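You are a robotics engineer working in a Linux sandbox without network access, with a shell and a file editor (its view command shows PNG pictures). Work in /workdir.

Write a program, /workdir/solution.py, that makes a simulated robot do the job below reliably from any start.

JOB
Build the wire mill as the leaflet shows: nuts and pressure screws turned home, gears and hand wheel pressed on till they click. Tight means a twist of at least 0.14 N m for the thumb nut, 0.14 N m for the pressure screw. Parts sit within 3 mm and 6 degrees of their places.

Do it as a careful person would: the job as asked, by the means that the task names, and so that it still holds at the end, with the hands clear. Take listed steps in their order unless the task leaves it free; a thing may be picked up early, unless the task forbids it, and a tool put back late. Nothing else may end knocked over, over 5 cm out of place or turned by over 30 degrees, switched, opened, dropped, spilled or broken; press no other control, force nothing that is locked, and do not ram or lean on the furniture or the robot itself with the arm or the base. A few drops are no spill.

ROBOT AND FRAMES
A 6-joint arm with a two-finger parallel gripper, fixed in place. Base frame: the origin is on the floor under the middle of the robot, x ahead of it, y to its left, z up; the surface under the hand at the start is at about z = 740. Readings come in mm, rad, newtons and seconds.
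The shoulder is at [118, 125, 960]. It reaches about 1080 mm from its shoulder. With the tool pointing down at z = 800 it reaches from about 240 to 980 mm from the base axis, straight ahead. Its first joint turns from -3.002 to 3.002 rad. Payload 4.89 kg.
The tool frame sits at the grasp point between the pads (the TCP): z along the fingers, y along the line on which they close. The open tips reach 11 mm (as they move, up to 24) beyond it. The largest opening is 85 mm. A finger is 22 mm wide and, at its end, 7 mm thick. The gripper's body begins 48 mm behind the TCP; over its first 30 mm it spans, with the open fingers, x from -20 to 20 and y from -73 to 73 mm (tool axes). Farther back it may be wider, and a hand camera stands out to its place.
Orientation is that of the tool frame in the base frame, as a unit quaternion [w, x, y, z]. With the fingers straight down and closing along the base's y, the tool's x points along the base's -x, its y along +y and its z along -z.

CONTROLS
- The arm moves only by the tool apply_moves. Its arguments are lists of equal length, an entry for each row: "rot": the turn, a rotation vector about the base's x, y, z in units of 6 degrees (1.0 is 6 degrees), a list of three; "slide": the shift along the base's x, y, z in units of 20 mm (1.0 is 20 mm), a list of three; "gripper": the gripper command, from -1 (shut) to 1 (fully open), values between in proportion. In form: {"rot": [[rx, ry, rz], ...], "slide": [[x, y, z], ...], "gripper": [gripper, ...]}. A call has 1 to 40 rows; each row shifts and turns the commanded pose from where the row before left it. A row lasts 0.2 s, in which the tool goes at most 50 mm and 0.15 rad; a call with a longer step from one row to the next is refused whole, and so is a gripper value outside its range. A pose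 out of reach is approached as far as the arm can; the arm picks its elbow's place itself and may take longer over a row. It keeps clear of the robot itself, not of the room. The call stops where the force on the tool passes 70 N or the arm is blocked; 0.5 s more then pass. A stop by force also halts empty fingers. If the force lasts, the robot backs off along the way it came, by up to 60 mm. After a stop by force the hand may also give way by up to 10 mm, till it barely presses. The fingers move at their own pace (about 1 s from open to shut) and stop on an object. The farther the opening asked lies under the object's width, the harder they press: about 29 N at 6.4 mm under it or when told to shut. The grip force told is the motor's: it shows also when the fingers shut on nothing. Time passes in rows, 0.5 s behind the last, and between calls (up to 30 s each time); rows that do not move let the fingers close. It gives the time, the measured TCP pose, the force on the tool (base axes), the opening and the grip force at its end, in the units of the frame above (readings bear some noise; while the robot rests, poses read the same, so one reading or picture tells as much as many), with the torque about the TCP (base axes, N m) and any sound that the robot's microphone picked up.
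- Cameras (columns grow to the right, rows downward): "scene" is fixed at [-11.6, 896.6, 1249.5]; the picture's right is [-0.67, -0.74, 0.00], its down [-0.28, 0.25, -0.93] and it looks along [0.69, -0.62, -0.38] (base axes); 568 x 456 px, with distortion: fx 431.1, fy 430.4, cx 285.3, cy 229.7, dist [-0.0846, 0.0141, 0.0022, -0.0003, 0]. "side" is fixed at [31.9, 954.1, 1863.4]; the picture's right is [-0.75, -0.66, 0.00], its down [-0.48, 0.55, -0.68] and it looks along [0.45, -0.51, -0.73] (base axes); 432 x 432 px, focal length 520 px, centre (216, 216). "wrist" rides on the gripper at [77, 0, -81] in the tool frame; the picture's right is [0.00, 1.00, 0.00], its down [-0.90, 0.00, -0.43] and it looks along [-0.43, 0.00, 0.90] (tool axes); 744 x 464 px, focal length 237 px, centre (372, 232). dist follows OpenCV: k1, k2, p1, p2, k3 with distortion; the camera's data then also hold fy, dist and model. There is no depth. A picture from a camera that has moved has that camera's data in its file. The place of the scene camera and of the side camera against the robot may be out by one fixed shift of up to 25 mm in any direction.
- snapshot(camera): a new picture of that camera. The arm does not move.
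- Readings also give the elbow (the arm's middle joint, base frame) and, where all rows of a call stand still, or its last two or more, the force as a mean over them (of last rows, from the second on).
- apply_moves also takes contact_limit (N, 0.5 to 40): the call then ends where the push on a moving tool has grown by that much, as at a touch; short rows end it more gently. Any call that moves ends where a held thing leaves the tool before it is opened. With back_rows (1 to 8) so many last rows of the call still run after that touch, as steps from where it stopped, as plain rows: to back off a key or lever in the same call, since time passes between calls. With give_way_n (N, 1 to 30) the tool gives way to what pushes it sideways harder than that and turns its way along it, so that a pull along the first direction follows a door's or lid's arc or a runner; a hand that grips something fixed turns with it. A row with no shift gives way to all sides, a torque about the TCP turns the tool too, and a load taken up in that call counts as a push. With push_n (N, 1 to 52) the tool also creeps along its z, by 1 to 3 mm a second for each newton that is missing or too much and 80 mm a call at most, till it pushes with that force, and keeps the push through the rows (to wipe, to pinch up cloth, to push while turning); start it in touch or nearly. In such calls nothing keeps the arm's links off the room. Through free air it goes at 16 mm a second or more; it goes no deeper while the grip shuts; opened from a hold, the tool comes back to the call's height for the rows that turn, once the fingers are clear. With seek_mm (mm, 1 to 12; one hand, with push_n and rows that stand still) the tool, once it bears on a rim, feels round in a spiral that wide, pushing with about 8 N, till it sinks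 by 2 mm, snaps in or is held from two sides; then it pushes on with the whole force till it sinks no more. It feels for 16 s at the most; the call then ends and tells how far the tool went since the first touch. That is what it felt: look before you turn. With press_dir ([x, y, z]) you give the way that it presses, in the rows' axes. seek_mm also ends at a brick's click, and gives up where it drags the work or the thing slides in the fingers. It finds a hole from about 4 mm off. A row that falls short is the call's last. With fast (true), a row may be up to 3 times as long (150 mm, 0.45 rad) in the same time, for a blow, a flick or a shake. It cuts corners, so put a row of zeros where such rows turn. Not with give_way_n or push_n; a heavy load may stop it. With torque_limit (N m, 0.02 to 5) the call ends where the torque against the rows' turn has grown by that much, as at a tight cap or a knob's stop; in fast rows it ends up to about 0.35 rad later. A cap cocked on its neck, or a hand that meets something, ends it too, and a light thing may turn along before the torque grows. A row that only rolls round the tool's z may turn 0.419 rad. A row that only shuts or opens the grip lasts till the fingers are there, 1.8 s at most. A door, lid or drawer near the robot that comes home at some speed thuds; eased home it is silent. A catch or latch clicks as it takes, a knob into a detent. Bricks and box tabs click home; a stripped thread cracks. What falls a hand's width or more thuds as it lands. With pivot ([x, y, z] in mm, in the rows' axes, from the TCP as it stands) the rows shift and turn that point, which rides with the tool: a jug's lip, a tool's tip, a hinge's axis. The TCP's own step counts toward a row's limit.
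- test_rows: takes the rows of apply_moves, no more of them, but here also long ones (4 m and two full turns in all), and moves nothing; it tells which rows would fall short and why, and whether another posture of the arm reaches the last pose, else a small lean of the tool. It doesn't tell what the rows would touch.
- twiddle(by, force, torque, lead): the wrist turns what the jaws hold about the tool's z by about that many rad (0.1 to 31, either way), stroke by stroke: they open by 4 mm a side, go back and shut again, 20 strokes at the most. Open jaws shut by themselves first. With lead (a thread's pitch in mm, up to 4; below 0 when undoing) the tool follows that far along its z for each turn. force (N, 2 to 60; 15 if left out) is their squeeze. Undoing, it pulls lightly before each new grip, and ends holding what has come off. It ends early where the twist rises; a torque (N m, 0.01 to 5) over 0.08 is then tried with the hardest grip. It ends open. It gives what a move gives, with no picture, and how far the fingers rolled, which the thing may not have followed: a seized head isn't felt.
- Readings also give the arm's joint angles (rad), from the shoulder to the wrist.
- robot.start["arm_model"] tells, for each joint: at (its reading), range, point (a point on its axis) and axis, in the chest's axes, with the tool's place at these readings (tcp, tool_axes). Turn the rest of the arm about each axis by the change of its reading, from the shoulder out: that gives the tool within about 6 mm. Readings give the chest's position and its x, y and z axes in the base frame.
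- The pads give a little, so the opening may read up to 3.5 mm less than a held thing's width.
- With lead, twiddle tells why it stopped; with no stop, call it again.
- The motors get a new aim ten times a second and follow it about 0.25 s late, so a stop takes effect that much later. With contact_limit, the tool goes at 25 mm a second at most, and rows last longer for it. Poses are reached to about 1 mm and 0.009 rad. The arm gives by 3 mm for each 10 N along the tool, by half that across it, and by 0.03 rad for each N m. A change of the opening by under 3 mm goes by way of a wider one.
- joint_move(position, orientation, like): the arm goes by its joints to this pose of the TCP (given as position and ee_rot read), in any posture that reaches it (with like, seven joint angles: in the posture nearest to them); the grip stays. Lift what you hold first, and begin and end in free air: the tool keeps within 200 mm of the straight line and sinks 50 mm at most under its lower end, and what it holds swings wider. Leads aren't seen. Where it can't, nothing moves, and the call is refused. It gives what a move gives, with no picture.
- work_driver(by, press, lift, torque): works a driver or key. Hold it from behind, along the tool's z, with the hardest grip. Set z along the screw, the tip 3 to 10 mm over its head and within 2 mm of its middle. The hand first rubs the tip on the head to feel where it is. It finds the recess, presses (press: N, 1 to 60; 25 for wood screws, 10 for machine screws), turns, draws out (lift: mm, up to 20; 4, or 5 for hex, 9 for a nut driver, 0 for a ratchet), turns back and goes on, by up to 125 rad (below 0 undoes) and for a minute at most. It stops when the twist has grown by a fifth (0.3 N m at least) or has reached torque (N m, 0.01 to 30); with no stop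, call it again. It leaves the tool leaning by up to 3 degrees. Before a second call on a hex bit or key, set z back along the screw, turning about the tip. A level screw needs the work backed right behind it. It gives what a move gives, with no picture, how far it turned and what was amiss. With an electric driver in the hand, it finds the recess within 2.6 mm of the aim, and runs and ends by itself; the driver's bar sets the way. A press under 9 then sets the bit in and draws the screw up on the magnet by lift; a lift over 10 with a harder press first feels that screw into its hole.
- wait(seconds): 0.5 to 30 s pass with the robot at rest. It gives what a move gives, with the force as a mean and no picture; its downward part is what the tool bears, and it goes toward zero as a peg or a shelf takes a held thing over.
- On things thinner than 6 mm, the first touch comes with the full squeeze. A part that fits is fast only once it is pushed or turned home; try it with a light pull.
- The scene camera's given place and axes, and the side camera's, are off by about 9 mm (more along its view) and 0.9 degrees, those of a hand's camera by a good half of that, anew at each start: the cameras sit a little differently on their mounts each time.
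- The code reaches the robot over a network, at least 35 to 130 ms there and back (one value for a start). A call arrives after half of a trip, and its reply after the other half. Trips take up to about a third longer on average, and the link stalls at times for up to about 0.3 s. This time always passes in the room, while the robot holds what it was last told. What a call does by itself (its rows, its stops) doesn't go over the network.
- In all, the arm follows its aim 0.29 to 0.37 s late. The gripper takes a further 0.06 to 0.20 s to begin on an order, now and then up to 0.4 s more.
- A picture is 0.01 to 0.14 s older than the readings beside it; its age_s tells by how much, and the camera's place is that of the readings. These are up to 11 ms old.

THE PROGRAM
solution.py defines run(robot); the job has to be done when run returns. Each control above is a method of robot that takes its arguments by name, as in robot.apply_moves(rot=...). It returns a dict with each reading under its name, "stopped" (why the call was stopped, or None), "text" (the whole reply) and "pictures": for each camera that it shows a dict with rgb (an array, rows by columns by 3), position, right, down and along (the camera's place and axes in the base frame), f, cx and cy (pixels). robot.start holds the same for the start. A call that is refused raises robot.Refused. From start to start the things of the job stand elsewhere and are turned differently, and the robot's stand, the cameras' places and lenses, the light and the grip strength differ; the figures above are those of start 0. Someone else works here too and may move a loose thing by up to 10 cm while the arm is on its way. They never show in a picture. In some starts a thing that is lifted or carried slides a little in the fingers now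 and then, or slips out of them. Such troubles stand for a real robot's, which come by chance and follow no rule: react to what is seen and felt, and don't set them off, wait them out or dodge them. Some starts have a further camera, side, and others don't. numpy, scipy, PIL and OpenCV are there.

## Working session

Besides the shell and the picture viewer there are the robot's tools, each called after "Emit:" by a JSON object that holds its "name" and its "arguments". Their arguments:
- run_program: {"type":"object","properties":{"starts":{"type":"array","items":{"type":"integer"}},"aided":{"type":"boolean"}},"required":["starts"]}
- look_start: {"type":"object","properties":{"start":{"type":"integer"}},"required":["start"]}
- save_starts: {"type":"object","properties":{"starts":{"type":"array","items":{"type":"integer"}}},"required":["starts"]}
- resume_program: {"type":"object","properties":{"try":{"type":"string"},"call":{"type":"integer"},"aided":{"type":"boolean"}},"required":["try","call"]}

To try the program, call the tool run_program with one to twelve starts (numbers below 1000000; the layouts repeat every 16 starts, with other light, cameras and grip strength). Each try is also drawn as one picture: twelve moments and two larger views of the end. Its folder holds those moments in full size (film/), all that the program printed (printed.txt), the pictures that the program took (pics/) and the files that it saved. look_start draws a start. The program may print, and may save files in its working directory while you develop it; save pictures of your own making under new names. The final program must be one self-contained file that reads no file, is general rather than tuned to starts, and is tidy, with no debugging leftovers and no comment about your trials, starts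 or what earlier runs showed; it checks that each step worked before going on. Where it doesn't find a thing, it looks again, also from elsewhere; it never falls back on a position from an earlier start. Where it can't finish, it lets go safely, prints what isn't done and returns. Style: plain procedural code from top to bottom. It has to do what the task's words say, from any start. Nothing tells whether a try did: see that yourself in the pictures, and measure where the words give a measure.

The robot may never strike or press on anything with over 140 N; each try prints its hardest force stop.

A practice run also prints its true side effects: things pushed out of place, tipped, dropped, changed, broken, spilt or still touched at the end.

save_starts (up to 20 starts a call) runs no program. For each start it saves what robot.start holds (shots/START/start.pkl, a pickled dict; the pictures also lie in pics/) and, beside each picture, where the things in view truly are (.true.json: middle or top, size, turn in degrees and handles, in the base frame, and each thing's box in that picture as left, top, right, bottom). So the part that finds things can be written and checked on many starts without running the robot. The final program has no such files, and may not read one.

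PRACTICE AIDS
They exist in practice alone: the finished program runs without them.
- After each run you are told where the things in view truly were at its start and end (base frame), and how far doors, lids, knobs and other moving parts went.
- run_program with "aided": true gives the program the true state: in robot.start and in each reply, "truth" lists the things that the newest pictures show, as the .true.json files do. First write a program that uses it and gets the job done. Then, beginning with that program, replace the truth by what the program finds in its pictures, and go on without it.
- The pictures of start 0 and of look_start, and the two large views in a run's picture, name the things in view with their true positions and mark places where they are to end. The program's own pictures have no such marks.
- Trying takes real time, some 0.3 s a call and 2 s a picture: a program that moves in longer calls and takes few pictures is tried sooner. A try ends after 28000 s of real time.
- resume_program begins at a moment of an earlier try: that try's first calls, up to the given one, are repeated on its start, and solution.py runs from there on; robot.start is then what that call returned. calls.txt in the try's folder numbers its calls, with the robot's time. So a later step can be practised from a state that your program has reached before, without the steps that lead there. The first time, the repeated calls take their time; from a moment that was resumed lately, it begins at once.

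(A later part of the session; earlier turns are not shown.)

```bash
cd /workdir; cat src/e_parts.py src/f_survey.py
```

```text
# ---------------------------------------------------------------- the parts and how they may lie

COLOURS = ["gold", "red", "blue", "dark", "pale"]


def distinct(s, rotations, degrees):
    """Those of the rotations that make the shape look different from each other."""
    kept = np.zeros((0, 3, 3))
    for R in rotations:
        same = R @ np.array(s.twins)
        close = kept[:, :, 2] @ same[:, :, 2].T if s.round else (np.einsum("aij,bij->ab", kept, same) - 1) / 2
        if not (close > np.cos(np.radians(degrees))).any():
            kept = np.concatenate([kept, R[None]])
    return kept


def downhill(s, up):
    """Of the directions near up in a shape, the one that brings its mass lowest when it points up."""
    near = np.array([up, *[swing(Z, up) @ turn(Z, a) @ turn(X, 5) @ Z for a in range(0, 360, 30)]])
    return near[(((s.mass - s.hull) @ near.T).max(0) + 0.02 * (np.arange(13) > 0)).argmin()]


def rests(s):
    """The directions in a shape that point up when it lies still on a level surface."""
    ups = unit(-np.unique(ConvexHull(s.hull).equations[:, :3].round(4), axis=0))
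    return np.array([up for up in ups if (downhill(s, up) == up).all()])


def pinch(width, us, vs, azimuths=(0,), spin=1, cost=0):
    """Ways to close the fingers across a part's z: the pads touch at the places (u, v), with v along z."""
    return Bag(width=width, patch=np.array(list(product(us, vs)), float), spin=spin, cost=cost,
               frames=[turn(Z, a - 90) for a in azimuths])


def across(radius, z0, z1):
    return pinch(2 * radius, [0], np.linspace(z0, z1, 9), range(0, 180, 30), 8)


def end_on(width, us, vs):
    """The way to close the fingers along a part's z: the pads touch at the places (x, y)."""
    return Bag(**vars(pinch(width, us, vs)) | {"frames": [turn(X, -90)]})


def block_pinches(height):
    zs = np.linspace(1 - height / 2, height / 2 - 1, 7)
    return [pinch(22.6, (-15, -12, -9, 9, 12, 15), zs), pinch(33.6, (-10, 10), zs, [90]),
            end_on(height, range(-10, 11, 4), (-12, -9, 9, 12)), pinch(39.6, (-5, 0, 5), zs, (48, 68, 112, 132), 8, 4)]


def kind(s, colour, twins, pinches, round=False, flip=None):
    """A sort of part. Turned over about the height flip, it looks almost the same."""
    finish(s, colour=COLOURS.index(colour), round=round, twins=[HALF_TURNS[i] for i in twins], pinches=pinches,
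           enough=0.25 if s.outer else 0.3, flips=[] if flip is None else [pose(2 * flip * Z, turn(X, 180))],
           mass=np.average([c.mean(0) for c in s.solids], axis=0, weights=[ConvexHull(c).volume for c in s.solids]))
    s.doubted, s.turns = [], []
    s.rests, s.likeness = rests(s), np.where(np.arange(5) == s.colour, 1, 0.4) / 255
    s.flat = distinct(s, [turn(Z, yaw) @ swing(up, Z) for up in s.rests for yaw in range(0, 360, 10)], 7)
    return s


def gear_kind(colour):
    return kind(gear_shape(), colour, [0, 2], [across(16, -7, 7), end_on(14, (-12, -7, 7, 12), (-7, 0, 7))], True)


KINDS = {"bearing": kind(block_shape(16.8, [1]), "gold", [0, 1], block_pinches(16.8), flip=0),
         "red block": kind(block_shape(32.5, [1, -1]), "red", [0, 1, 2, 3], block_pinches(32.5)),
         "black block": kind(block_shape(22.8, [-1]), "dark", [0, 1], block_pinches(22.8), flip=0),
         "top plate": kind(plate_shape(), "blue", [0, 1],
                           [across(8, 0, 21), pinch(57.8, range(-20, 21, 4), (-9, -5, -1))]),
         "pinion": kind(pinion_shape(), "gold", [0, 1],
                        [pinch(17, [0], np.linspace(-8, 19, 9), [90], 8), across(15, -18, -9),
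                         pinch(56, (-3, 0, 3), (10, 13, 16))]),
         "thumb nut": kind(nut_shape(), "gold", [0],
                           [across(11, -2.6, 6.8), end_on(13.6, (-5, 5), (-4, 0, 4))], True, flip=2.1),
         "pressure screw": kind(screw_shape(), "pale", [0], [across(25, -5, 5)], True, flip=-0.1),
         "grooved roll": kind(roll_shape([(5.4, 72.9), (3.8, 90)]), "pale", [0], [across(16, -20, 20)], True),
         "plain roll": kind(roll_shape([(5.4, 69)]), "pale", [0], [across(16, -20, 20)], True),
         "white gear": gear_kind("pale"),
         "black gear": gear_kind("dark"),
         "hand wheel": kind(wheel_shape(), "dark", [0], [across(36, -4, 4)])}


def ground(points):
    """The height of the board or the table under points."""
    return np.where(within(points, BOARD), 0.0, TABLE)


def lowest(s, R):
    return (s.hull @ R[2]).min()


def levelled(s, T):
    """The same pose of a round shape, spun so that its x is level."""
    if not s.round or abs(T[2, 2]) > 0.999:
        return T
    x = unit(np.cross(Z, T[:3, 2]))
    return pose(T[:3, 3], np.c_[x, np.cross(T[:3, 2], x), T[:3, 2]])


def standing(s, R, xy, level):
    return pose((xy[0], xy[1], level - lowest(s, R)), R)


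def lying_flat(s, T, within):
    """The pose nearest to T in which the shape rests level on the board or the table, if one is that near."""
    ups = s.rests @ T[:3, :3].T
    up = ups[ups[:, 2].argmax()]
    if s.round:
        side = unit(np.cross(Z, T[:3, 2]) + 1e-6)
        leans = np.degrees(np.arccos(np.clip(s.rests[:, 2], -1, 1))) - angle(T[:3, 2], Z)
        up = turn(side, -leans[abs(leans).argmin()]) @ Z
    R = swing(up, Z) @ T[:3, :3]
    for level in (0, TABLE):
        flat = standing(s, R, T[:2, 3], level)
        if mismatch(s, flat, T) < within:
            return flat
    return None


def tipped(s, T):
    """The pose in which a shape comes to rest when it is let go at T on the mat."""
    up, pivot = T[2, :3], s.hull[(s.hull @ T[2, :3]).argmin()]
    for _ in range(20):
        up = downhill(s, up)
    flat = lying_flat(s, T @ pose(R=swing(up, T[2, :3])), np.inf)
    return levelled(s, shifted(flat, (apply(T, pivot) - apply(flat, pivot)) * (1, 1, 0)))


def tilted_guesses(s, xy):
    """Poses that lean on a rim of the board, if one is near."""
    poses = []
    for (axis, out), (side, sign) in product(enumerate((X, Y)), enumerate((-1, 1))):
        if abs(xy[axis] - BOARD[side, axis] - 8 * sign) < s.radius + 4:
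            poses += [standing(s, turn(np.cross(Z, sign * out), lean) @ R, xy, TABLE)
                      for lean in (18, 31, 44) for R in s.flat if s.round or abs(R[2, 2]) > 0.9]
    return poses


def judge(s, T, views):
    """How well the views and the ground bear out a pose: a score that grows with the evidence, and a share."""
    due, found = evidence(s, T, views)
    points = apply(T, s.core)
    sunk = min((ground(points) - points[:, 2]).max(), max(TABLE - points[:, 2].min(), buried(points)))
    doubt = 0.3 + 0.7 * ramp(filled(s, T, views), 0.1, 0.75)
    doubt /= 1 + (max(0.0, sunk - 1) / 3) ** 2
    doubt *= ramp(clash(s, T), 0.5, 0.15) * ramp(behind_leaflet(points, 0).mean(), 0.6, 0.3)
    doubt *= 0.7 ** max(0, doubts(s, T) - 1)
    return found * doubt - 1.15 * s.enough * due, found * doubt / (due + 40)


def behind_leaflet(points, margin):
    p = apply(inv(S.leaflet.pose), points)
    return (p[..., 0] > -margin) & (abs(p[..., 1]) < 214 + 9 * margin)


def clash(s, T, but=None):
    """The share of a shape's inside that the mill and other parts take up."""
    inside = np.zeros(len(s.probes), bool)
    for thing in loose() + built():
        if thing is not but and apart(thing.pose, T)[0] < s.radius + thing.shape.radius:
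            planes, points = thing.shape.bulk, apply(inv(thing.pose) @ T, s.probes)
            inside |= ((planes[..., :3] @ points.T + planes[..., 3:]).max(1) < 0).any(0)
    return inside.mean()


def doubts(s, T):
    """How often a closer look has not borne out a pose."""
    return sum(mismatch(s, other, T) < 3 for other in s.doubted)


def filled(s, T, views):
    """The share of a shape's inside that stands out from the mat or the table in its own colour."""
    stuff = total = 3.0
    for view in views:
        index, inside = pixels_of(view, apply(T, s.probes))
        index = index[inside & view.bare.take(index)]
        stuff, total = stuff + view.stuff.reshape(-1, 5)[index].sum(0) @ s.likeness, total + len(index)
    return stuff / total


def clarity(thing, T, views):
    """How clearly the views show a part at T, where 1 is just enough."""
    due, found = evidence(thing.shape, T, views, thing)
    return (found / (due + 40) + 0.1 * filled(thing.shape, T, views)) / thing.shape.enough


def buried(points):
    """How deep points reach into the board."""
    return np.minimum(points - (BOARD[0] - 50 * Z), BOARD[1] - points).min(1).max()


def settle(s, T, views):
    """Fit a pose to the views, lying flat where that is as good. Returns its score, its share and the pose."""
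    T = fit(s, T, views, (5, 4, 3, 2, 1.5))
    free, flat = (*judge(s, T, views), T), lying_flat(s, T, 2 + s.radius / 15)
    if flat is None:
        return free
    flat = fit(s, flat, views, (2, 1.5), (3, 3, 1e-3, 1e-3, 1e-3, 10))
    score, share = judge(s, flat, views)
    return (max(score, free[0]), share, flat) if share > free[1] - 0.04 else free


def best_views(views, p, n, but=None):
    """The n views that show a place largest and from different sides."""
    marks, options, chosen = p + grid(10, 10), [], []
    for view in views:
        eye, (uv, depth) = camera(view)[:3, 3], project(view, marks)
        clear = (uv > 12).all(1) & (uv < view.size - 12).all(1) & (depth > 40)
        if clear.mean() > 0.6:
            clear &= ~hidden(screens(view, p, 12, but), marks, eye)
            options.append([clear.mean() ** 3 / np.linalg.norm(eye - p), unit(eye - p), view, clear.mean()])
    options = [option for option in options if option[3] > 0.5]
    while options and len(chosen) < n:
        options.sort(key=lambda option: option[0])
        _, direction, view, _ = options.pop()
        chosen.append(view)
        for option in options:
            option[0] *= min(1, 0.5 + angle(option[1], direction) / 50)
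    return chosen


def identify(s, p, views, anyhow):
    """The best pose for a shape near a point, as settle gives it. anyhow tries all turns and heights too."""
    reach, step = 10 + s.radius / 8, s.radius / 11
    levels = np.unique(ground(p + grid(reach + 6, 4)))
    groups = [([standing(s, R, p, 0) for R in s.flat], grid(reach, step, levels)),
              (tilted_guesses(s, p), grid(reach, step))]
    if anyhow:
        s.turns = s.turns or list(distinct(s, [turn(Z, yaw) @ swing(up, Z)
                                               for up in SPIRAL for yaw in range(0, 360, 18)], 14))
        groups.append(([pose(p, R) for R in s.turns], grid(reach - 2, 1.4 * step, np.arange(-3, 4) * 1.4 * step)))
    ranked, best = [search(s, views[:3], poses, shifts, 10) for poses, shifts in groups if poses], None
    for rank in range(10):
        for result in [settle(s, guesses[rank], views) for guesses in ranked if rank < len(guesses)]:
            best = result if best is None or result[0] > best[0] else best
        if rank > 1 and not 0.7 * s.enough < best[1] < 1.8 * s.enough:
            break
    jolts = np.vstack([np.eye(6), -np.eye(6)]) * np.repeat([5, 0.17], 3) if anyhow and best[1] > 0.7 * s.enough else []
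    for _ in range(4):
        score, _, T = best
        others = [T @ F for F in s.flips] + [nudge(T, jolt) for jolt in jolts]
        best = max([best, *[settle(s, other, views) for other in others]], key=lambda result: result[0])
        if best[0] < score + 15:
            break
    return best


# ---------------------------------------------------------------- what stands out from the mat and the table

HOLDERS = [(55, -290, 18, 70, 28), (-50, -330, 4, 4, 12), (-150, -285, 21, 14, 8.4), (-150, -345, 21, 14, 8.4),
           (-63, -221, 33, 11, 12), *[(x, y, 22, 5, 12) for x in (-145, -75) for y in (251, 299)]]


def ramp(value, zero, one):
    return np.clip((value - zero) / (one - zero), 0, 1)


def within(points, bounds, margin=0.0):
    return ((points[..., :2] > bounds[0, :2] - margin) & (points[..., :2] < bounds[1, :2] + margin)).all(-1)


def cover(view, solids):
    """The pixels that convex solids cover, in the view at half size."""
    mask = np.zeros(view.size[::-1] // 2, np.uint8)
    for solid in solids:
        uv, depth = project(view, solid)
        if depth.max() > 20:
            cv2.fillConvexPoly(mask, cv2.convexHull(np.clip(uv / 2, -9000, 9000).astype(np.int32)), 1)
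    return cv2.dilate(mask, np.ones((3, 3), np.uint8)) > 0


def solids_of(things):
    return [apply(thing.pose, solid) for thing in things for solid in thing.shape.solids + thing.shape.outer]


def study(view):
    """Work out where a view shows bare mat or table, and how much of each colour stands out from them.
    Steel may be as grey as the mat, so fine texture counts as pale too."""
    C, small = camera(view), cv2.resize(view.rgb, None, fx=0.5, fy=0.5, interpolation=cv2.INTER_AREA)
    v, u = np.indices(small.shape[:2]) * 2 + 0.5 - view.centre[::-1, None, None]
    rays = np.dstack([u, v, np.full(u.shape, view.f)]) @ C[:3, :3].T
    top, low = [C[:3, 3] + rays * ((z - C[2, 3]) / np.minimum(rays[..., 2:], -1e-3)) for z in (0, TABLE)]
    view.clear = ~cover(view, [apply(inv(S.mill) @ view.tool, c) for c in view.fingers])
    free = view.clear & ~cover(view, solids_of(t for t in S.things if t.fixed or t.built))
    mat = free & within(top, BOARD, -5)
    table = free & within(low, BENCH) & ~within(top, BOARD, 2) & ~within(low, BOARD, 3)
    r, g, b = np.log(small.astype(np.float32) + 6).transpose(2, 0, 1)
    tint, (odd, busy) = np.dstack([g, g - b, r - g]), np.zeros((2, *g.shape), np.float32)
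    if mat.sum() > 2000:
        S.grey = np.median(tint[mat], axis=0)
    fine = np.float32(view.tones[..., 1])
    fine = cv2.GaussianBlur(abs(fine - cv2.GaussianBlur(fine, (0, 0), 1.2)), (0, 0), 2)[::2, ::2]
    for region in [region for region in (mat, table) if region.sum() > 200]:
        busy += cv2.erode(np.uint8(region), np.ones((5, 5))) * ramp(fine - 1.5 * np.median(fine[region]), 30, 110)
        usual = np.median(tint[region], axis=0)
        plain = (region & (abs(tint - usual) < (0.45, 0.16, 0.1)).all(2))[..., None]
        sums = cv2.resize(np.float32(np.dstack([tint - usual, g * 0 + 1]) * plain), None, fx=0.25, fy=0.25,
                          interpolation=cv2.INTER_AREA)
        sums = cv2.resize(cv2.GaussianBlur(sums, (0, 0), 3), g.shape[::-1])
        d = tint - usual - sums[..., :3] / (sums[..., 3:] + 0.02)
        d /= np.dstack([np.where(d[..., 0] < 0, 0.5, 0.25), g * 0 + 0.2, g * 0 + 0.13])
        odd += region * ramp(np.linalg.norm(d, axis=2), 0.5, 1.2)
    light, yellow, reddish = (tint - S.grey).transpose(2, 0, 1)
    red = ramp(reddish - 0.2 * yellow, 0.35, 0.55)
    blue = ramp(-reddish - 0.3 * yellow, 0.15, 0.35)
    gold = ramp(yellow + 0.15 * light, 0.2, 0.45) * (1 - red)
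    view.bare, view.pale = mat | table, np.uint8(255 * ramp(yellow, 0.25, 0.12) * ramp(light, -0.1, 0.2))
    grey, dark = np.maximum(0, 1 - gold - red - blue), ramp(light, -0.06, -0.37)
    view.colours = np.uint8(255 * np.dstack([gold, red, blue, grey * dark, grey * (1 - dark)]))
    view.stuff = np.uint8(odd[..., None] * view.colours)
    others = cv2.dilate(cv2.blur(odd * (1 - grey * (1 - dark)), (5, 5)), np.ones((7, 7)))
    view.stuff[..., 4] = np.maximum(view.stuff[..., 4], 255 * busy * ramp(others, 0.9, 0.5))


def study_mill(view, colour):
    """Take the mill as a background too, against which one colour stands out."""
    mill = view.clear & (cv2.erode(np.uint8(cover(view, solids_of(built()))), np.ones((5, 5))) > 0)
    view.bare = (view.bare | mill) & ~cover(view, solids_of(t for t in built() if t.shape.colour == colour))
    view.stuff[mill] = view.colours[mill] * (np.arange(5) == colour)


def pixels_of(view, points):
    """Flat indices of points in the view at half size, and which of them lie in it."""
    uv, depth = project(view, points)
    inside = (depth > 30) & (uv > 0).all(-1) & (uv < view.size - 1).all(-1)
    return ((uv / 2 + 0.25).astype(np.int32) * inside[..., None]) @ (1, view.size[0] // 2), inside


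def find_leaflet(views):
    """The place of the leaflet, from where pale paper borders on the table."""
    top = turn(Y, -60) @ X
    edge = [(0 * X + y * Y, top) for y in range(-200, 201, 20)]
    edge += [(along * top + 212 * side * Y, -side * Y) for along in range(10, 120, 15) for side in (1, -1)]
    probes = np.array([[p + 3 * inward, p - 5 * inward] for p, inward in edge])
    best = pose((175, 0, TABLE))
    for step, reach in ((4, 60), (1, 4)):
        poses = [pose(best[:3, 3] + (x, 2 * y, 0), turn(Z, a) @ best[:3, :3]) for x, y, _ in grid(reach, step)
                 for a in np.arange(-reach, reach + 1, 1.5 * step) / 3 if abs(y) < 36]
        points, score = np.array([apply(T, probes) for T in poses], np.float32), 0
        for view in views:
            index, inside = pixels_of(view, points)
            pale = view.pale.take(index).astype(np.int16)
            score = score + ((pale[..., 0] - pale[..., 1]) * (inside & view.clear.take(index)).all(-1)).sum(1)
        best = poses[score.argmax()]
    return best


def votes(views, points):
    """For each point, how much of each colour that no known thing accounts for shows there in the views."""
    total, weights = np.zeros((len(points), 5), np.float32), np.full(len(points), 0.5, np.float32)
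    for view in views:
        known = cover(view, solids_of(loose()))
        index, inside = pixels_of(view, points)
        near = np.minimum(1, (260 / np.linalg.norm(points - camera(view)[:3, 3], axis=1)) ** 2)
        weight = near * inside * (view.bare & ~known).take(index)
        total += weight[:, None] * view.stuff.reshape(-1, 5)[index] / 255
        weights += weight
    return total / weights[:, None]


def add_thing(name, s, T, fixed=False):
    S.things.append(Bag(name=name, shape=s, pose=T, last=None, sure=np.inf, fixed=fixed, built=s is FRAME))
    return S.things[-1]


def forget(thing):
    thing.last, thing.pose, thing.built = thing.pose, None, False


def missing():
    return [thing for thing in S.things if thing.pose is None]


def loose():
    return [thing for thing in S.things if thing.pose is not None and not thing.fixed and not thing.built]


def built():
    return [thing for thing in S.things if thing.built]


def unsure():
    """For each name, a part that is missing or else the one that has been seen least clearly."""
    for thing in missing():
        thing.sure = 0
    return {t.name: t for t in sorted(loose() + missing(), key=lambda t: -t.sure) if t.sure < 1.6}.values()


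def recognise(thing, p, views, anyhow):
    """The best pose for a part near a point, as settle gives it. A part that has been lost may lie anyhow."""
    s, best = thing.shape, best_views(views, p, 4)
    if not best:
        return -np.inf, 0, None
    if thing.last is None and not anyhow:
        return identify(s, p, best, False)
    poses = [identify(s, p, best, True)[2]]
    if thing.last is not None and np.linalg.norm(thing.last[:3, 3] - p) < s.radius + 15:
        poses.append(settle(s, thing.last, best)[2])
    return max([(*judge(s, T, views), T) for T in poses], key=lambda result: result[0])


def find_parts(views, centre=np.zeros(3), reach=700, anyhow=False, heights=(8, 20, 40)):
    """Give a pose to those of the missing parts that the views show within reach of a centre."""
    xs, ys = np.arange(-240, 260, 4.0), np.arange(-560, 520, 4.0)
    floor = np.stack(np.broadcast_arrays(xs[:, None], ys, 0), axis=-1)
    floor[..., 2] = ground(floor)
    points = floor + np.multiply.outer(heights, Z)[:, None, None]
    region = (np.linalg.norm(floor - centre * (1, 1, 0), axis=2) < reach) & ~behind_leaflet(floor, 6)
    tally, stale = np.zeros((*points.shape[:3], 5), np.float32), region
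    allowed = np.dstack([region] * 5)
    for _ in range(len(missing()) + 8):
        tally[:, stale] = votes(views, points[:, stale].reshape(-1, 3)).reshape(len(heights), -1, 5)
        wanted = np.isin(range(5), [thing.shape.colour for thing in unsure()])
        smooth = np.array([cv2.GaussianBlur(level, (0, 0), 1.3) for level in tally]) * wanted * allowed
        level, i, j, colour = np.unravel_index(smooth.argmax(), smooth.shape)
        if smooth.max() < 0.25:
            return
        results = []
        for thing in [thing for thing in unsure() if thing.shape.colour == colour]:
            p = points[level, i, j]
            for _ in range(4):
                weight = tally[..., colour] ** 4 * (np.linalg.norm(points - p, axis=-1) < thing.shape.radius + 2)
                p = np.tensordot(weight, points, 3) / weight.sum()
            results.append((*recognise(thing, p, views, anyhow), thing))
        _, share, T, thing = max(results, key=lambda result: result[0])
        gone = np.linalg.norm(floor - floor[i, j], axis=2)
        note('find', thing.name, share, thing.sure, smooth.max(), T)
        if share / thing.shape.enough > max(1, thing.sure + 0.2):
            thing.pose, thing.sure = levelled(thing.shape, T), share / thing.shape.enough
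            for other in loose():
                if other.shape.radius < thing.shape.radius and clash(other.shape, other.pose, other) > 0.3:
                    other.pose, allowed[..., other.shape.colour] = None, region
        else:
            allowed[..., colour] &= gone > 22
        stale = region & (gone < 130)
```

```bash
cd /workdir; cat src/g_plan.py; cat devlog.py tmp/keep.py tmp/drop.py; cat dev.py
```

```text
# ---------------------------------------------------------------- keeping clear of things

MAP = np.array([(-450, -800), (550, 800)])
FLOOR = np.float32(ground(np.stack(np.mgrid[slice(*MAP[:, 0]), slice(*MAP[:, 1])], axis=-1)))


def footprint(thing):
    """The cells that a thing covers on the map of the bench, and how high it stands in each."""
    if getattr(thing, "mapped", None) is not thing.pose:
        hull = apply(thing.pose, thing.shape.hull)[:, :2]
        low, high = np.clip([hull.min(0) - 4, hull.max(0) + 5], *MAP).astype(int)
        xy = np.stack(np.mgrid[low[0]:high[0], low[1]:high[1]], axis=-1, dtype=np.float32)
        tops = np.full(xy.shape[:2], TABLE, np.float32)
        for planes in np.float32(carried(thing.shape.bulk, thing.pose)):
            up = np.where(abs(planes[:, 2]) < 1e-4, 1e-4, planes[:, 2])
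            z = (0.2 - xy @ planes[:, :2].T - planes[:, 3]) / up
            top = z[..., up > 0].min(-1)
            tops = np.where(top > z[..., up < 0].max(-1), np.maximum(tops, top), tops)
        thing.mapped, thing.cells = thing.pose, (tuple(map(slice, low - MAP[0], high - MAP[0])), tops)
    return thing.cells


def relief(margin, but=()):
    """A height map of the bench with a cell for each mm, where all things are wider by a margin."""
    heights = FLOOR.copy()
    for thing in S.things:
        if thing.pose is not None and all(thing is not other for other in but):
            cells, tops = footprint(thing)
            heights[cells] = np.maximum(heights[cells], tops)
    form = cv2.MORPH_ELLIPSE if margin < 6 else cv2.MORPH_RECT
    return cv2.dilate(heights, cv2.getStructuringElement(form, (2 * margin + 1,) * 2))


def height_over(heights, points):
    cells = np.clip(points[..., :2] + np.float32(0.5 - MAP[0]), 0, np.float32(heights.shape) - 1).astype(np.int32)
    return points[..., 2] - heights[cells[..., 0], cells[..., 1]]


def headroom(heights, poses, points):
    """How far points that ride with each of the poses stay above a height map."""
    poses = np.float32(poses)
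    return height_over(heights, np.float32(points) @ poses[:, :3, :3].mT + poses[:, None, :3, 3]).min(1)


@cache
def hand_points(gap, closed):
    """Points on the hand's surface, close together on the fingertips."""
    points = []
    for low, high in hand_boxes(gap, closed):
        step, more = (3.3, 0) if high[2] > 0 else (8, 1.5) if high[2] > -47 else (12, 3)
        axes = [np.linspace(a - more, b + more, int((b - a) / step) + 2) for a, b in zip(low, high)]
        cloud = np.array(list(product(*axes)))
        points.append(cloud[((cloud == cloud[0]) | (cloud == cloud[-1])).any(1)])
    return np.float32(np.vstack(points))


def arm_room(heights, poses):
    """How far the wrist and the forearm stay above a height map, and off the mill's studs and pin, at tool poses."""
    links = np.float32(apply(inv(S.mill), np.array(joints(np.array(poses)).links) + S.arm.base))
    start, run = links[:, 0], links[:, 1] - links[:, 0]
    centres = np.array([start + u * run for u in np.linspace(0, 1, 6, dtype=np.float32)])
    room = height_over(heights, centres[..., None, :] - np.float32(43 * SPIRAL[:66:3])).min((0, 1, 3))
    for top in [(21, 42, 136), (-21, -42, 136), (0, 0, 160 if len(built()) > 9 else 0)]:
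        u = np.clip(np.sum((top - start) * run, -1) / np.sum(run * run, -1), 0, 1)
        room = np.minimum(room, np.linalg.norm(start + u[..., None] * run - top, axis=-1).min(0) - 46)
    return room


def caught(poses, points, gap, closed, margin=0.0):
    """For each tool pose and each point, whether the point is within a margin of the hand."""
    poses = np.float32(poses)
    x, y, z = ((np.float32(points) - poses[:, None, :3, 3]) @ poses[:, :3, :3]).transpose(2, 0, 1).copy()
    y, hit = abs(y), False
    for a, b in np.float32(hand_boxes(gap, closed)[6:] + np.multiply.outer((-margin, margin), (1, 1, 1))):
        hit = hit | (x > a[0]) & (x < b[0]) & (y > a[1]) & (y < b[1]) & (z > a[2]) & (z < b[2])
    return hit


# ---------------------------------------------------------------- choosing a grasp

HOVER = 58  # how far back from a grasp the hand stops to look


def grasps(s):
    """All the ways to hold a shape: tool poses in its frame, how poor each hold is, and its pinch."""
    poses, costs, pinches = [], [], []
    offsets = np.array(list(product(range(-8, 9, 2), [0], np.arange(-6, 19, 1.5))))
    for (k, way), lean in product(enumerate(s.pinches), np.arange(0, 360, 7.5)):
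        R = turn(Y, lean) @ DOWN
        patch = np.insert(way.patch, 1, 0, axis=1) @ R
        tips = patch.mean(0) + offsets
        depth, aside = tips[:, 2:] - patch[:, 2], abs(tips[:, :1] - patch[:, 0])
        held = (depth > 0.5) & (depth < 36) & (aside < 10.5)
        count, bite = held.sum(1) + 1e-9, (depth * held).max(1) + 1e-9
        middle = held @ patch / count[:, None]
        spread = np.sqrt(abs(held @ np.sum(patch ** 2, 1) / count - np.sum(middle ** 2, 1)))
        off = np.linalg.norm((middle - s.mass @ way.frames[0] @ R)[:, ::2], axis=1)
        cost = off / 20 + abs(offsets[:, 0]) / 12 + 2 / (1 + spread) + 8 / bite + 0.5 * (1 - count / len(patch))
        good = (count > 2.5) & (bite > 4)
        G = np.tile(pose(R=R), (good.sum(), 1, 1))
        G[:, :3, 3] = (tips[good] - tip_reach(way.width) * Z) @ R.T
        for frame, flip in product(way.frames, HALF_TURNS[:2]):
            poses.append(np.float32(pose(R=frame) @ G @ pose(R=flip)))
            costs.append(cost[good] + way.cost)
            pinches += [k] * len(G)
    return np.vstack(poses), np.concatenate(costs), np.array(pinches)


@cache
def hand_corners(gap, closed):
    return np.vstack([corners(*b) for b in hand_boxes(gap, closed)])


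def likely_grasps(thing, but, worst=np.inf):
    """The grasps of a part that are in reach where it lies and pass a rough check for room."""
    s, found = thing.shape, []
    G, cost, pinches = grasps(s)
    T = np.float32(thing.pose) @ G
    index = np.flatnonzero((tilt(T) < 61) & (abs(T[:, 2, 1]) < 0.7))
    index = index[reachable(T[index]) & reachable(T[index] @ pose(-HOVER * Z))]
    cost[index] += ((tilt(T[index]) / 45) ** 2 + 2 * abs(T[index, 2, 1]) + 1.5 * np.minimum(0, T[index, 2, 0]) ** 2
                    + abs(joints(T[index]).roll - joints(S.tool).roll) / 12)
    for F in S.failed:
        cost += 4 * ((np.linalg.norm(T[:, :3, 3] - F[:3, 3], axis=1) < 20) & (T[:, :3, 2] @ F[:3, 2] > 0.96)
                     & (abs(T[:, :3, 1] @ F[:3, 1]) > 0.9))
    maps = [relief(margin, (thing, *but)) for margin in (4, 1)]
    for k, way in enumerate(way for way in s.pinches if way.cost < worst):
        left, width = index[pinches[index] == k], way.width + 1 + 4.5 * len(s.outer)
        for heights, wider, extra in zip(maps, (15, 7), (0, 0.5)):
            opening = min(85, way.width + wider + 3 * len(s.outer))
            some = left[headroom(heights, T[left], hand_corners(opening, way.width)) > 1.4]
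            some = some[~caught(G[some], s.hull[::1 + len(s.hull) // 40], width + 5, width).any(1)]
            some = some[arm_room(heights, T[some]) > 4] if len(some) else some
            found += [Bag(G=G[i].astype(float), cost=cost[i] + extra, pinch=way, opening=opening, heights=heights)
                      for i in some]
    return found


def is_free(heights, T, grasp):
    """Whether the hand can come to T along its fingers and close there."""
    line = [T @ pose(-back * Z) for back in (0, 10, 22, 38, HOVER)]
    return (headroom(heights, line[:1], hand_points(grasp.opening, grasp.pinch.width))[0] > 1.4
            and headroom(heights, line[1:], hand_points(grasp.opening, grasp.opening)).min() > 1.4
            and arm_room(heights, line[::4]).min() > 4)


def can_take(thing, grasp):
    """Whether a grasp is free of other things and meets the part nowhere but at the pads."""
    if not hasattr(grasp, "free"):
        s, line = thing.shape, [grasp.G @ pose(-back * Z) for back in (-1.5, 15)]
        width = grasp.pinch.width + 1 + 4.5 * len(s.outer)
        grasp.free = (is_free(grasp.heights, thing.pose @ grasp.G, grasp)
                      and not caught(line, s.skin, width + 5, width).any())
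    return grasp.free


def seats_of(thing, step):
    """The poses in which a part may end, each with what it costs to choose it."""
    s = thing.shape
    spins = range(0, 360, 30) if s.round or step.name == "hand wheel" else [0]
    seats = [(step.pose @ pose(R=F @ turn(Z, a)), 3.0 * (a > 0 and not s.round)) for F in s.twins for a in spins]
    return [(seat, cost + apart(seat, thing.pose)[1] / 200) for seat, cost in seats]


def plan_step(thing, step, but=()):
    """A grasp that takes a part straight to its place, with the seat and how far short of it to let go; or None."""
    start = -step.way * (step.entry + step.lead)
    around, seats = relief(4, (thing, *but, *built())), seats_of(thing, step)
    if headroom(around, [shifted(step.pose, u * start) for u in (0, 0.5, 1)], thing.shape.skin).min() < 3:
        return None
    found, options = likely_grasps(thing, but, 1), []
    G, costs = np.reshape([grasp.G for grasp in found], (-1, 4, 4)), np.array([grasp.cost for grasp in found])
    for k, (seat, extra) in enumerate(seats):
        T = seat @ G
        index = np.flatnonzero((tilt(T) < step.lean + 1) & (abs(T[:, 2, 1]) < 0.05) & (T[:, :3, 2] @ step.way > -0.01)
                               & (abs(T[:, :3, 1] @ step.across) < 0.05))
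        index = index[reachable(T[index]) & reachable(shifted(T[index], start + 30 * Z))]
        effort = costs + extra + (tilt(T) / 45) ** 2 + 3 * np.maximum(0, T[:, :3, 0] @ step.way)
        options += [(effort[i] + drop / 10, i, k, drop, found[i].pinch.width)
                    for i in index for drop in np.arange(0, step.drop + 0.1, 2.5)]
    _, index, seat, drop, width = np.reshape(sorted(options), (-1, 5)).T
    T = np.array([seat for seat, _ in seats])[seat.astype(int)] @ G[index.astype(int)]
    T[:, :3, 3] -= np.outer(drop, step.way)
    mill = np.vstack([apply(t.pose, t.shape.skin) + step.way * back for t in built() for back in (0, 7, 14)])
    left = np.arange(len(T))
    while len(left):
        k, left = left[0], left[1:]
        grasp, gaps = found[int(index[k])], (min(85, round(width[k] + 7)), width[k])
        hit = mill[caught(T[k:k + 1], mill, *gaps, 1.2)[0]]
        line = [shifted(T[k], u * (start + drop[k] * step.way)) for u in (0, 0.5, 1)]
        if len(hit):
            left = left[(width[left] != width[k]) | ~caught(T[left], hit[::1 + len(hit) // 4], *gaps, 1.2).any(1)]
        elif min(headroom(around, line, hand_points(*gaps)).min() + 5, arm_room(around, line).min()) < 8:
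            left = left[(T[left, :3, :3] * T[k, :3, :3]).sum((1, 2)) < 2.999]
        elif not can_take(thing, grasp):
            left = left[index[left] != index[k]]
        else:
            return Bag(**vars(grasp), seat=seats[int(seat[k])][0], drop=drop[k])
    return None


def free_spots(thing, but):
    """Places on the mat, away from the mill's gear side, with room for a leaning hand; the nearest first."""
    heights, spots, chosen = relief(1, (thing, *but)), grid(380, 10)[:, :2], []
    room = cv2.distanceTransform(np.uint8(heights == 0), cv2.DIST_L2, 3)[tuple((spots - MAP[0]).astype(int).T)]
    room[(abs(spots[:, 0]) < 85) & (spots[:, 1] < 0) & (spots[:, 1] > -200)] = 0
    spots, room = spots[room > room.max() / 3], room[room > room.max() / 3] - thing.shape.radius
    outward = spots - apply(inv(S.mill), S.arm.base)[:2]
    T = np.array([pose((*xy, 28), hand(np.degrees(np.arctan2(y, x)), 42)) for xy, (x, y) in zip(spots, outward)])
    handy = reachable(T) & (arm_room(heights, T) > 15) & (headroom(heights, T, hand_points(50, 50)) > 0)
    T[:, :3, :3] = hand(0)
    way = np.linalg.norm(spots - thing.pose[:2, 3], axis=1) + np.hypot(*spots.T)
    for i in np.argsort(way / 40 - np.minimum(room, 35) - 25 * handy - 30 * (joints(T).spare > 25)):
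        if room[i] > 8 and len(chosen) < 10 and all(np.linalg.norm(spots[i] - spot) > 35 for spot in chosen):
            chosen.append(spots[i])
    return chosen


def plan_aside(thing, step, but=()):
    """A grasp that sets a part down on free mat, as near to its final attitude as can be; or None.
    A squat part may be let go on an edge, from where it tips the rest of the way."""
    s, found, spots = thing.shape, likely_grasps(thing, but), free_spots(thing, but)
    if not found or not spots:
        return None
    G, costs = np.array([grasp.G for grasp in found]), np.array([grasp.cost for grasp in found])
    low = np.array([apply(grasp.G, hand_corners(grasp.opening, grasp.pinch.width)) for grasp in found], np.float32)
    heights, wanted, options = relief(4, (thing, *but)), [seat[2, :3] for seat, _ in seats_of(thing, step)], []
    for rest, edge in product(s.rests[abs(s.rests).max(1) > 0.93], (0, 22, -22) if s.radius < 36 else [0]):
        top = min(wanted, key=lambda other: angle(rest, other))
        up = Rotation.from_rotvec(np.radians(edge) * G[:, :3, 1]).apply(rest)
        lean = np.degrees(np.arccos(np.clip(-np.sum(G[:, :3, 2] * up, 1), -1, 1)))
        drop = np.maximum(0, 1.5 + (up @ s.hull.T).min(1) - np.einsum("nij,nj->ni", low, up).min(1))
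        effort = costs + (lean / 45) ** 2 + angle(rest, top) / 8 + drop / 4 + abs(edge) / 50
        index = np.flatnonzero((lean < 56) & (abs(G[:, :3, 1] @ rest) < 0.2) & (drop < 4.5))
        options += [(effort[i], i, up[i], np.cross(rest, np.cross(top, rest)), drop[i]) for i in index]
    for _, i, up, top, drop in sorted(options, key=lambda option: option[0])[:3000]:
        if can_take(thing, found[i]):
            seats = np.array([standing(s, turn(Z, yaw) @ swing(up, Z), xy, drop)
                              for xy in spots for yaw in range(0, 360, 30)])
            T, start = seats @ G[i], thing.pose @ G[i]
            outward = unit(seats[:, :3, 3] - apply(inv(S.mill), S.arm.base)) * (1, 1, 0)
            effort = (np.arange(len(T)) // 12 / 4 + abs(joints(T).roll - joints(start).roll) / 2
                      + np.linalg.norm(T[:, :3, 2] - start[:3, 2], axis=1)
                      + 6 * np.sum(seats[:, :3, :3] @ top * outward, axis=1))
            index = np.flatnonzero(reachable(T) & reachable(T @ pose(-HOVER * Z)))
            for k in index[effort[index].argsort()]:
                if is_free(heights, T[k], found[i]):
                    return Bag(**vars(found[i]), seat=shifted(seats[k], -drop * Z), drop=drop)
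    return None
"""dev only: logging wrapper appended to the built solution"""
import time as _t, pickle as _p, traceback as _tb, os as _os
CAP=2200
_log=open('log.txt','w',buffering=1); _D=Bag(n=0,pic=0,t0=_t.time(),time=0,truth=None)
def _f(a):
    if isinstance(a,np.ndarray) and a.shape==(4,4): return f'<{_f(a[:3,3])} z{np.round(a[:3,2],2).tolist()} x{np.round(a[:3,0],2).tolist()}>'.replace(', ',',')
    if isinstance(a,np.ndarray): return str(np.round(a.astype(float),2 if abs(a).max()<1.01 else 1).tolist()).replace(', ',',') if a.size else '[]'
    if isinstance(a,(float,np.floating)): return f'{a:.2f}'
    if isinstance(a,(list,tuple)): return '['+' '.join(map(_f,a))+']'
    return str(a).replace('\n',' | ')
def note(*a):
    _log.write(f'{_D.time:6.1f} #{_D.n} p{_D.pic} '+' '.join(map(_f,a))+'\n')
    if a[0]=='STEP':
        _log.write(f'   cpu {_t.process_time():.0f} real {_t.time()-_D.t0:.0f}\n')
        _p.dump(dict(mill=S.mill,mount=S.mount,call=_D.n,things=[(t.name,t.pose,t.built) for t in S.things]),open(f'state{a[1]}.pkl','wb'))
    if a[0] in('confirm','inhand','seated') and _D.truth:
        T=a[-1] if a[0]!='seated' else STEPS[0].pose; s=KINDS[a[1]]; c=apply(T,(s.hull.min(0)+s.hull.max(0))/2)
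        th=[(apply(inv(S.mill),t['centre']),t) for t in _D.truth if t['name'].split()[-1]==a[1].split()[-1] and (a[1].split()[-1] not in('block','gear','roll') or t['name'].split()[0]==a[1].split()[0])]
        if a[0]=='seated': _log.write('      true '+' '.join(f"{_f(p)} tilt {t['tilt']}" for p,t in th if np.hypot(*p[:2])<110)+'\n')
        elif th: p,t=min(th,key=lambda e:np.linalg.norm(e[0]-c)); _log.write(f"      err {_f(c-p)} tilt {t['tilt']}\n")
class _Robot:
    def __init__(s,r): s.r=r; s.start=r.start; s.Refused=r.Refused; s.calls=open('replies.txt','w',buffering=1)
    def __getattr__(s,name):
        def call(**k):
            if _D.time>CAP: raise SystemError('time cap')
            r=getattr(s.r,name)(**k); _D.n+=1; _D.time=r.get('time_s',_D.time)
            if 'truth' in r: _D.truth=r['truth']['things'] if isinstance(r['truth'],dict) else r['truth']
            if name=='snapshot':
                _D.pic+=1; _p.dump(dict(mill=S.mill,mount=S.mount,tool=S.tool,gap=S.gap,held=S.held and S.held.name,hold=getattr(S,'hold',None),truth=_D.truth,things=[(t.name,t.pose,t.built) for t in S.things]),open(f'st/p{_D.pic}.pkl','wb'))
            else:
                x=[l for l in r['text'].split('\n') if l.split(':')[0] not in('time_s','position','ee_rot','contact_force','ft_torque','finger_gap','grip_force','joint angles','elbow','chest position','chest axes',"joints allow a turn about the tool's z of")]
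                s.calls.write(f"#{_D.n} {_D.time:.1f} {name} {len(k.get('rot',[]))} { {a:(np.round(b,2).tolist()) for a,b in k.items() if a not in('rot','slide','gripper')} or ''} p{_f(apply(inv(S.mill),r['position']))} F{_f(S.mill[:3,:3].T@r['contact_force'])} T{_f(S.mill[:3,:3].T@r['ft_torque'])} gap {r['finger_gap']} {r['grip_force']} {' | '.join(x)[:330]}\n")
            return r
        return call
_run=run
def run(robot):
    _os.makedirs('st',exist_ok=True)
    try: _run(_Robot(robot))
    except Exception: _log.write(_tb.format_exc()); print(_tb.format_exc()[-300:])
    note('END',f'cpu {_t.process_time():.0f} real {_t.time()-_D.t0:.0f}')

_carry=carry_out
def carry_out(step):
    try: _carry(step)
    except Trouble as e:
        note('FAILED',str(e)); print('F',step.name)
        if S.held or not step.fasten: raise

_rng=np.random.default_rng(); _go=go; _dropped=set()
_P={'pressure screw':.6,'pinion':.6,'hand wheel':.5,'white gear':.4,'black gear':.4,'thumb nut':.3,'top plate':.3,'grooved roll':.3,'plain roll':.3}
def go(*goals, step=42.0, degrees=7.5):
    if S.held and step==48 and id(S.held) not in _dropped:
        _dropped.add(id(S.held))
        if _rng.random()<_P.get(S.held.name,.15):
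            path=rows_to(goals,step,degrees); k=int(_rng.integers(1,max(2,len(path)-3)))
            follow(path[:k+4],[S.asked]*k+[min(85,S.gap+12)]*len(path[k:k+4]))
            note('DROP',S.held.name,k,len(path),path[min(k+1,len(path)-1)])
            raise Trouble(f"the {S.held.name} slipped out of the fingers")
    _go(*goals,step=step,degrees=degrees)
"""offline harness: exec(open('dev.py').read())"""
import os; os.environ['OPENBLAS_NUM_THREADS']='1'
import sys,glob,json,pickle,time; sys.path.insert(0,'/workdir')
for _f in sorted(glob.glob('/workdir/src/*.py')): exec(compile(open(_f).read(),_f,'exec'))
import geo; from mont import mont
np.set_printoptions(precision=2,suppress=True,linewidth=170)
NOM=pose((77,0,-81),np.array([[0,1,0],[-.90,0,-.43],[-.43,0,.90]]).T)
def rundir(k): return glob.glob(f'/workdir/runs/01[01]_start{k}')[0]
def start_of(k): return pickle.load(open(f'/workdir/shots/{k}/start.pkl','rb'))
def truth_of(k):
    d=json.load(open(glob.glob(f'/workdir/shots/{k}/**/*scene.true.json',recursive=True)[0])); return d['things'] if isinstance(d,dict) else d
def true_mill(k):
    g=[t for t in truth_of(k) if t['name']=='black steel gear'][0]; R=turn(Z,g['yaw']); return pose(np.array(g['centre'])-R@[-150,-285,15],R)
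def rig_of(p): return pose(p['position'],Rotation.from_matrix(np.transpose([p[k] for k in('right','down','along')])).as_matrix())
def mount_of(st):
    w,x,y,z=st['ee_rot']; return inv(pose(st['position'],Rotation.from_quat([x,y,z,w]).as_matrix()))@rig_of(st['pictures']['wrist'])
def load_views(k,which=None):
    st=start_of(k); N=mount_of(st); d=rundir(k); fs=sorted(glob.glob(d+'/pics/*_wrist.png'))[1:]
    L=[l.split() for l in open(d+'/printed.txt') if l.startswith('PIC')]; V=[]
    for i,(f,l) in enumerate(zip(fs,L)):
        if which is not None and i not in which: continue
        p=geo.load(f); S.tool=inv(S.mill)@rig_of(p)@inv(N); S.gap=85; v=view_of(p); v.tag=l[1]
        if l[2][0]=='[': v.at=np.array(json.loads(l[2]))
        V.append(v)
    return V
def overlay(s,T,view,k=3,pad=8,but=None,size=None):
    rows=seen_edges(s,T,view,but)
    if len(rows)==0: return np.zeros((20,20,3),np.uint8)
    m=measure(view,rows,T,2); lo=np.maximum(m.uv.min(0).astype(int)-pad,0); hi=m.uv.max(0).astype(int)+pad
    im=view.rgb[lo[1]:hi[1],lo[0]:hi[0],::-1]
    if size: k=size/max(im.shape[:2])
    im=cv2.resize(im,None,fx=k,fy=k,interpolation=cv2.INTER_CUBIC)
    for q,e,g in zip(m.uv,m.offset,m.contrast):
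        cv2.circle(im,tuple((((q-lo+.5)*k-.5)*16).astype(int)),14,(0,255,0) if abs(e)<.8 and g>4 else (255,0,255),-1,cv2.LINE_AA,4)
    return im[::-1,::-1].copy()
def allrows(s,eye):
    s.edges, s.sides = np.reshape(s.edges, (-1, 7)), np.reshape(s.sides, (-1, 8))
    centre, axis, r = s.sides[:, :3], s.sides[:, 3:6], s.sides[:, 6:7]
    out = eye - centre - axis * np.sum((eye - centre) * axis, axis=1, keepdims=True)
    k = abs(r) / (np.linalg.norm(out, axis=1, keepdims=True) + 1e-9)
    limb = centre + abs(r) * k * unit(out) + r * np.sqrt(abs(1 - k * k)) * np.cross(axis, unit(out))
    return np.vstack([s.edges, np.hstack([limb, axis, s.sides[:, 7:]])])
def pfit(build,x,data,spans=(5,3,2,2,1.5),free=None,hand=True):
    """data: (mill,mount,T,view)"""
    x=dict(x); free=free or list(x)
    for span in spans:
        s=build(Bag(**x)); pl=planes_of(s.solids); alt=[build(Bag(**{**x,f:x[f]+1e-4})) for f in free]; J=[];o=[];W=[]
        for S.mill,S.mount,T,v in data:
            eye=camera(v)[:3,3]; e=apply(inv(T),eye); rows=allrows(s,e); P=apply(T,rows[:,:3]); uv,d=project(v,P)
            ok=~hidden(pl,rows[:,:3],e)&(d>30)&(uv>4).all(1)&(uv<v.size-5).all(1)
            if hand: ok&=~hidden(screens(v,T[:3,3],400,None),P,eye,.6)
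            if ok.sum()<3: continue
            m=measure(v,rows[ok],T,span)
            J.append(np.array([np.sum(((allrows(a,e)-rows)[ok,:3]@T[:3,:3].T)*m.pull,1)/1e-4 for a in alt]).T); o.append(m.offset); W.append(np.minimum(m.pixels,5)*m.straight*m.contrast**2/(m.contrast**2+100))
        J=np.vstack(J);o=np.concatenate(o);W=np.concatenate(W);st=np.zeros(len(free))
        for k in(.6,.4,.3,.2,.2):
            JW=J.T*(W/(1+((o-J@st)/(k*span))**2)); st=np.linalg.solve(JW@J+np.eye(len(free))*.3,JW@o)
        for f,d in zip(free,st): x[f]+=d
    print(' '.join(f'{f}={x[f]:.2f}' for f in free),'| med',np.median(abs(o[W>.5])).round(2)); return x
TN={'bronze_bearing':'bearing','red_spring_block':'red block','black_pressure_block':'black block','top_plate':'top plate','brass_pinion':'pinion','thumb_nut':'thumb nut','pressure_screw':'pressure screw','hand_wheel':'hand wheel','black_steel_gear':'black gear'}
CAL=pickle.load(open('/workdir/tmp/cal.pkl','rb'))
def desc(T): return f'{T[:3,3].round(1)} z{T[:3,2].round(2)} x{T[:3,0].round(2)}'
def fixtures():
    S.things=[Bag(name='frame',shape=FRAME,pose=np.eye(4),fixed=True,built=True)]+[Bag(built=False,name='holder',shape=finish(holder_shape(*h[2:])),pose=pose((*h[:2],0)),fixed=True) for h in HOLDERS]
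CR={'grooved roll':pose((-145,275,19.5),turn(X,90)),'plain roll':pose((-75,275,19.5),turn(X,90)),'black gear':pose((-150,-285,15),turn(X,90)),'white gear':pose((-150,-345,15),turn(X,90)),'hand wheel':pose((-63,-221,36),turn(X,90))}
COUNT={'bearing':2,'red block':2,'black block':2,'thumb nut':2,'pressure screw':2}
FOUND=pickle.load(open('/workdir/tmp/found.pkl','rb')); LF=finish(leaflet_shape())
def world(k,parts=True):
    S.mill,S.mount=CAL[k]; fixtures(); S.leaflet=Bag(name='leaflet',shape=LF,pose=FOUND[k][0][1],fixed=True,built=False); S.things.append(S.leaflet)
    if parts: S.things+=[Bag(last=None,sure=9,name=n,shape=KINDS[n],pose=levelled(KINDS[n],T),fixed=False,built=False) for n,T in FOUND[k][1:]]
def note(*a): pass
def replay(run,n):
    """restore S from the dev log at picture n of a run and return its view"""
    d=f'/workdir/runs/{run}'; s=pickle.load(open(f'{d}/st/p{n}.pkl','rb')); S.mill,S.mount,S.tool,S.gap,S.hold=s['mill'],s['mount'],s['tool'],s['gap'],s['hold']
    hs=iter(HOLDERS); S.things=[]; S.truth=s['truth']; S.heldname=s['held']
    for nm,T,b in s['things']:
        sh={'frame':FRAME,'leaflet':LF}.get(nm) or (HS[len([t for t in S.things if t.name=='holder'])] if nm=='holder' else KINDS[nm])
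        S.things.append(Bag(last=None,sure=9,name=nm,shape=sh,pose=T,built=b,fixed=nm in('frame','leaflet','holder')))
        if nm=='leaflet': S.leaflet=S.things[-1]
    S.grey=s.get('grey',getattr(S,'grey',None))
    return view_of(geo.load(sorted(glob.glob(d+'/pics/*_wrist.png'),key=lambda f:int(f.split('/')[-1].split('_')[0]))[n]))
HS=[finish(holder_shape(*h[2:])) for h in HOLDERS]
def crop(v,p,half=60,k=3):
    u,w=project(v,np.array(p,float))[0].astype(int); im=cv2.getRectSubPix(v.rgb,(2*half,2*half),(float(u),float(w)))
    return cv2.resize(im[::-1,::-1,::-1],None,fx=k,fy=k,interpolation=cv2.INTER_CUBIC)
S.heard=""; S.held=None; S.failed=[]; S.back_wall,S.side_wall=420,-700
def restore(run,step):
    s=pickle.load(open(f'/workdir/runs/{run}/state{step}.pkl','rb')); S.mill,S.mount=s['mill'],s['mount']; S.things=[]; measure_arm(start_of(int(run.split('start')[1])%16))
    for nm,T,b in s['things']:
        sh={'frame':FRAME,'leaflet':LF}.get(nm) or (HS[len([t for t in S.things if t.name=='holder'])] if nm=='holder' else KINDS[nm])
        S.things.append(Bag(last=None,sure=9,name=nm,shape=sh,pose=T,built=b,fixed=nm in('frame','leaflet','holder')))
        if nm=='leaflet': S.leaflet=S.things[-1]
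```

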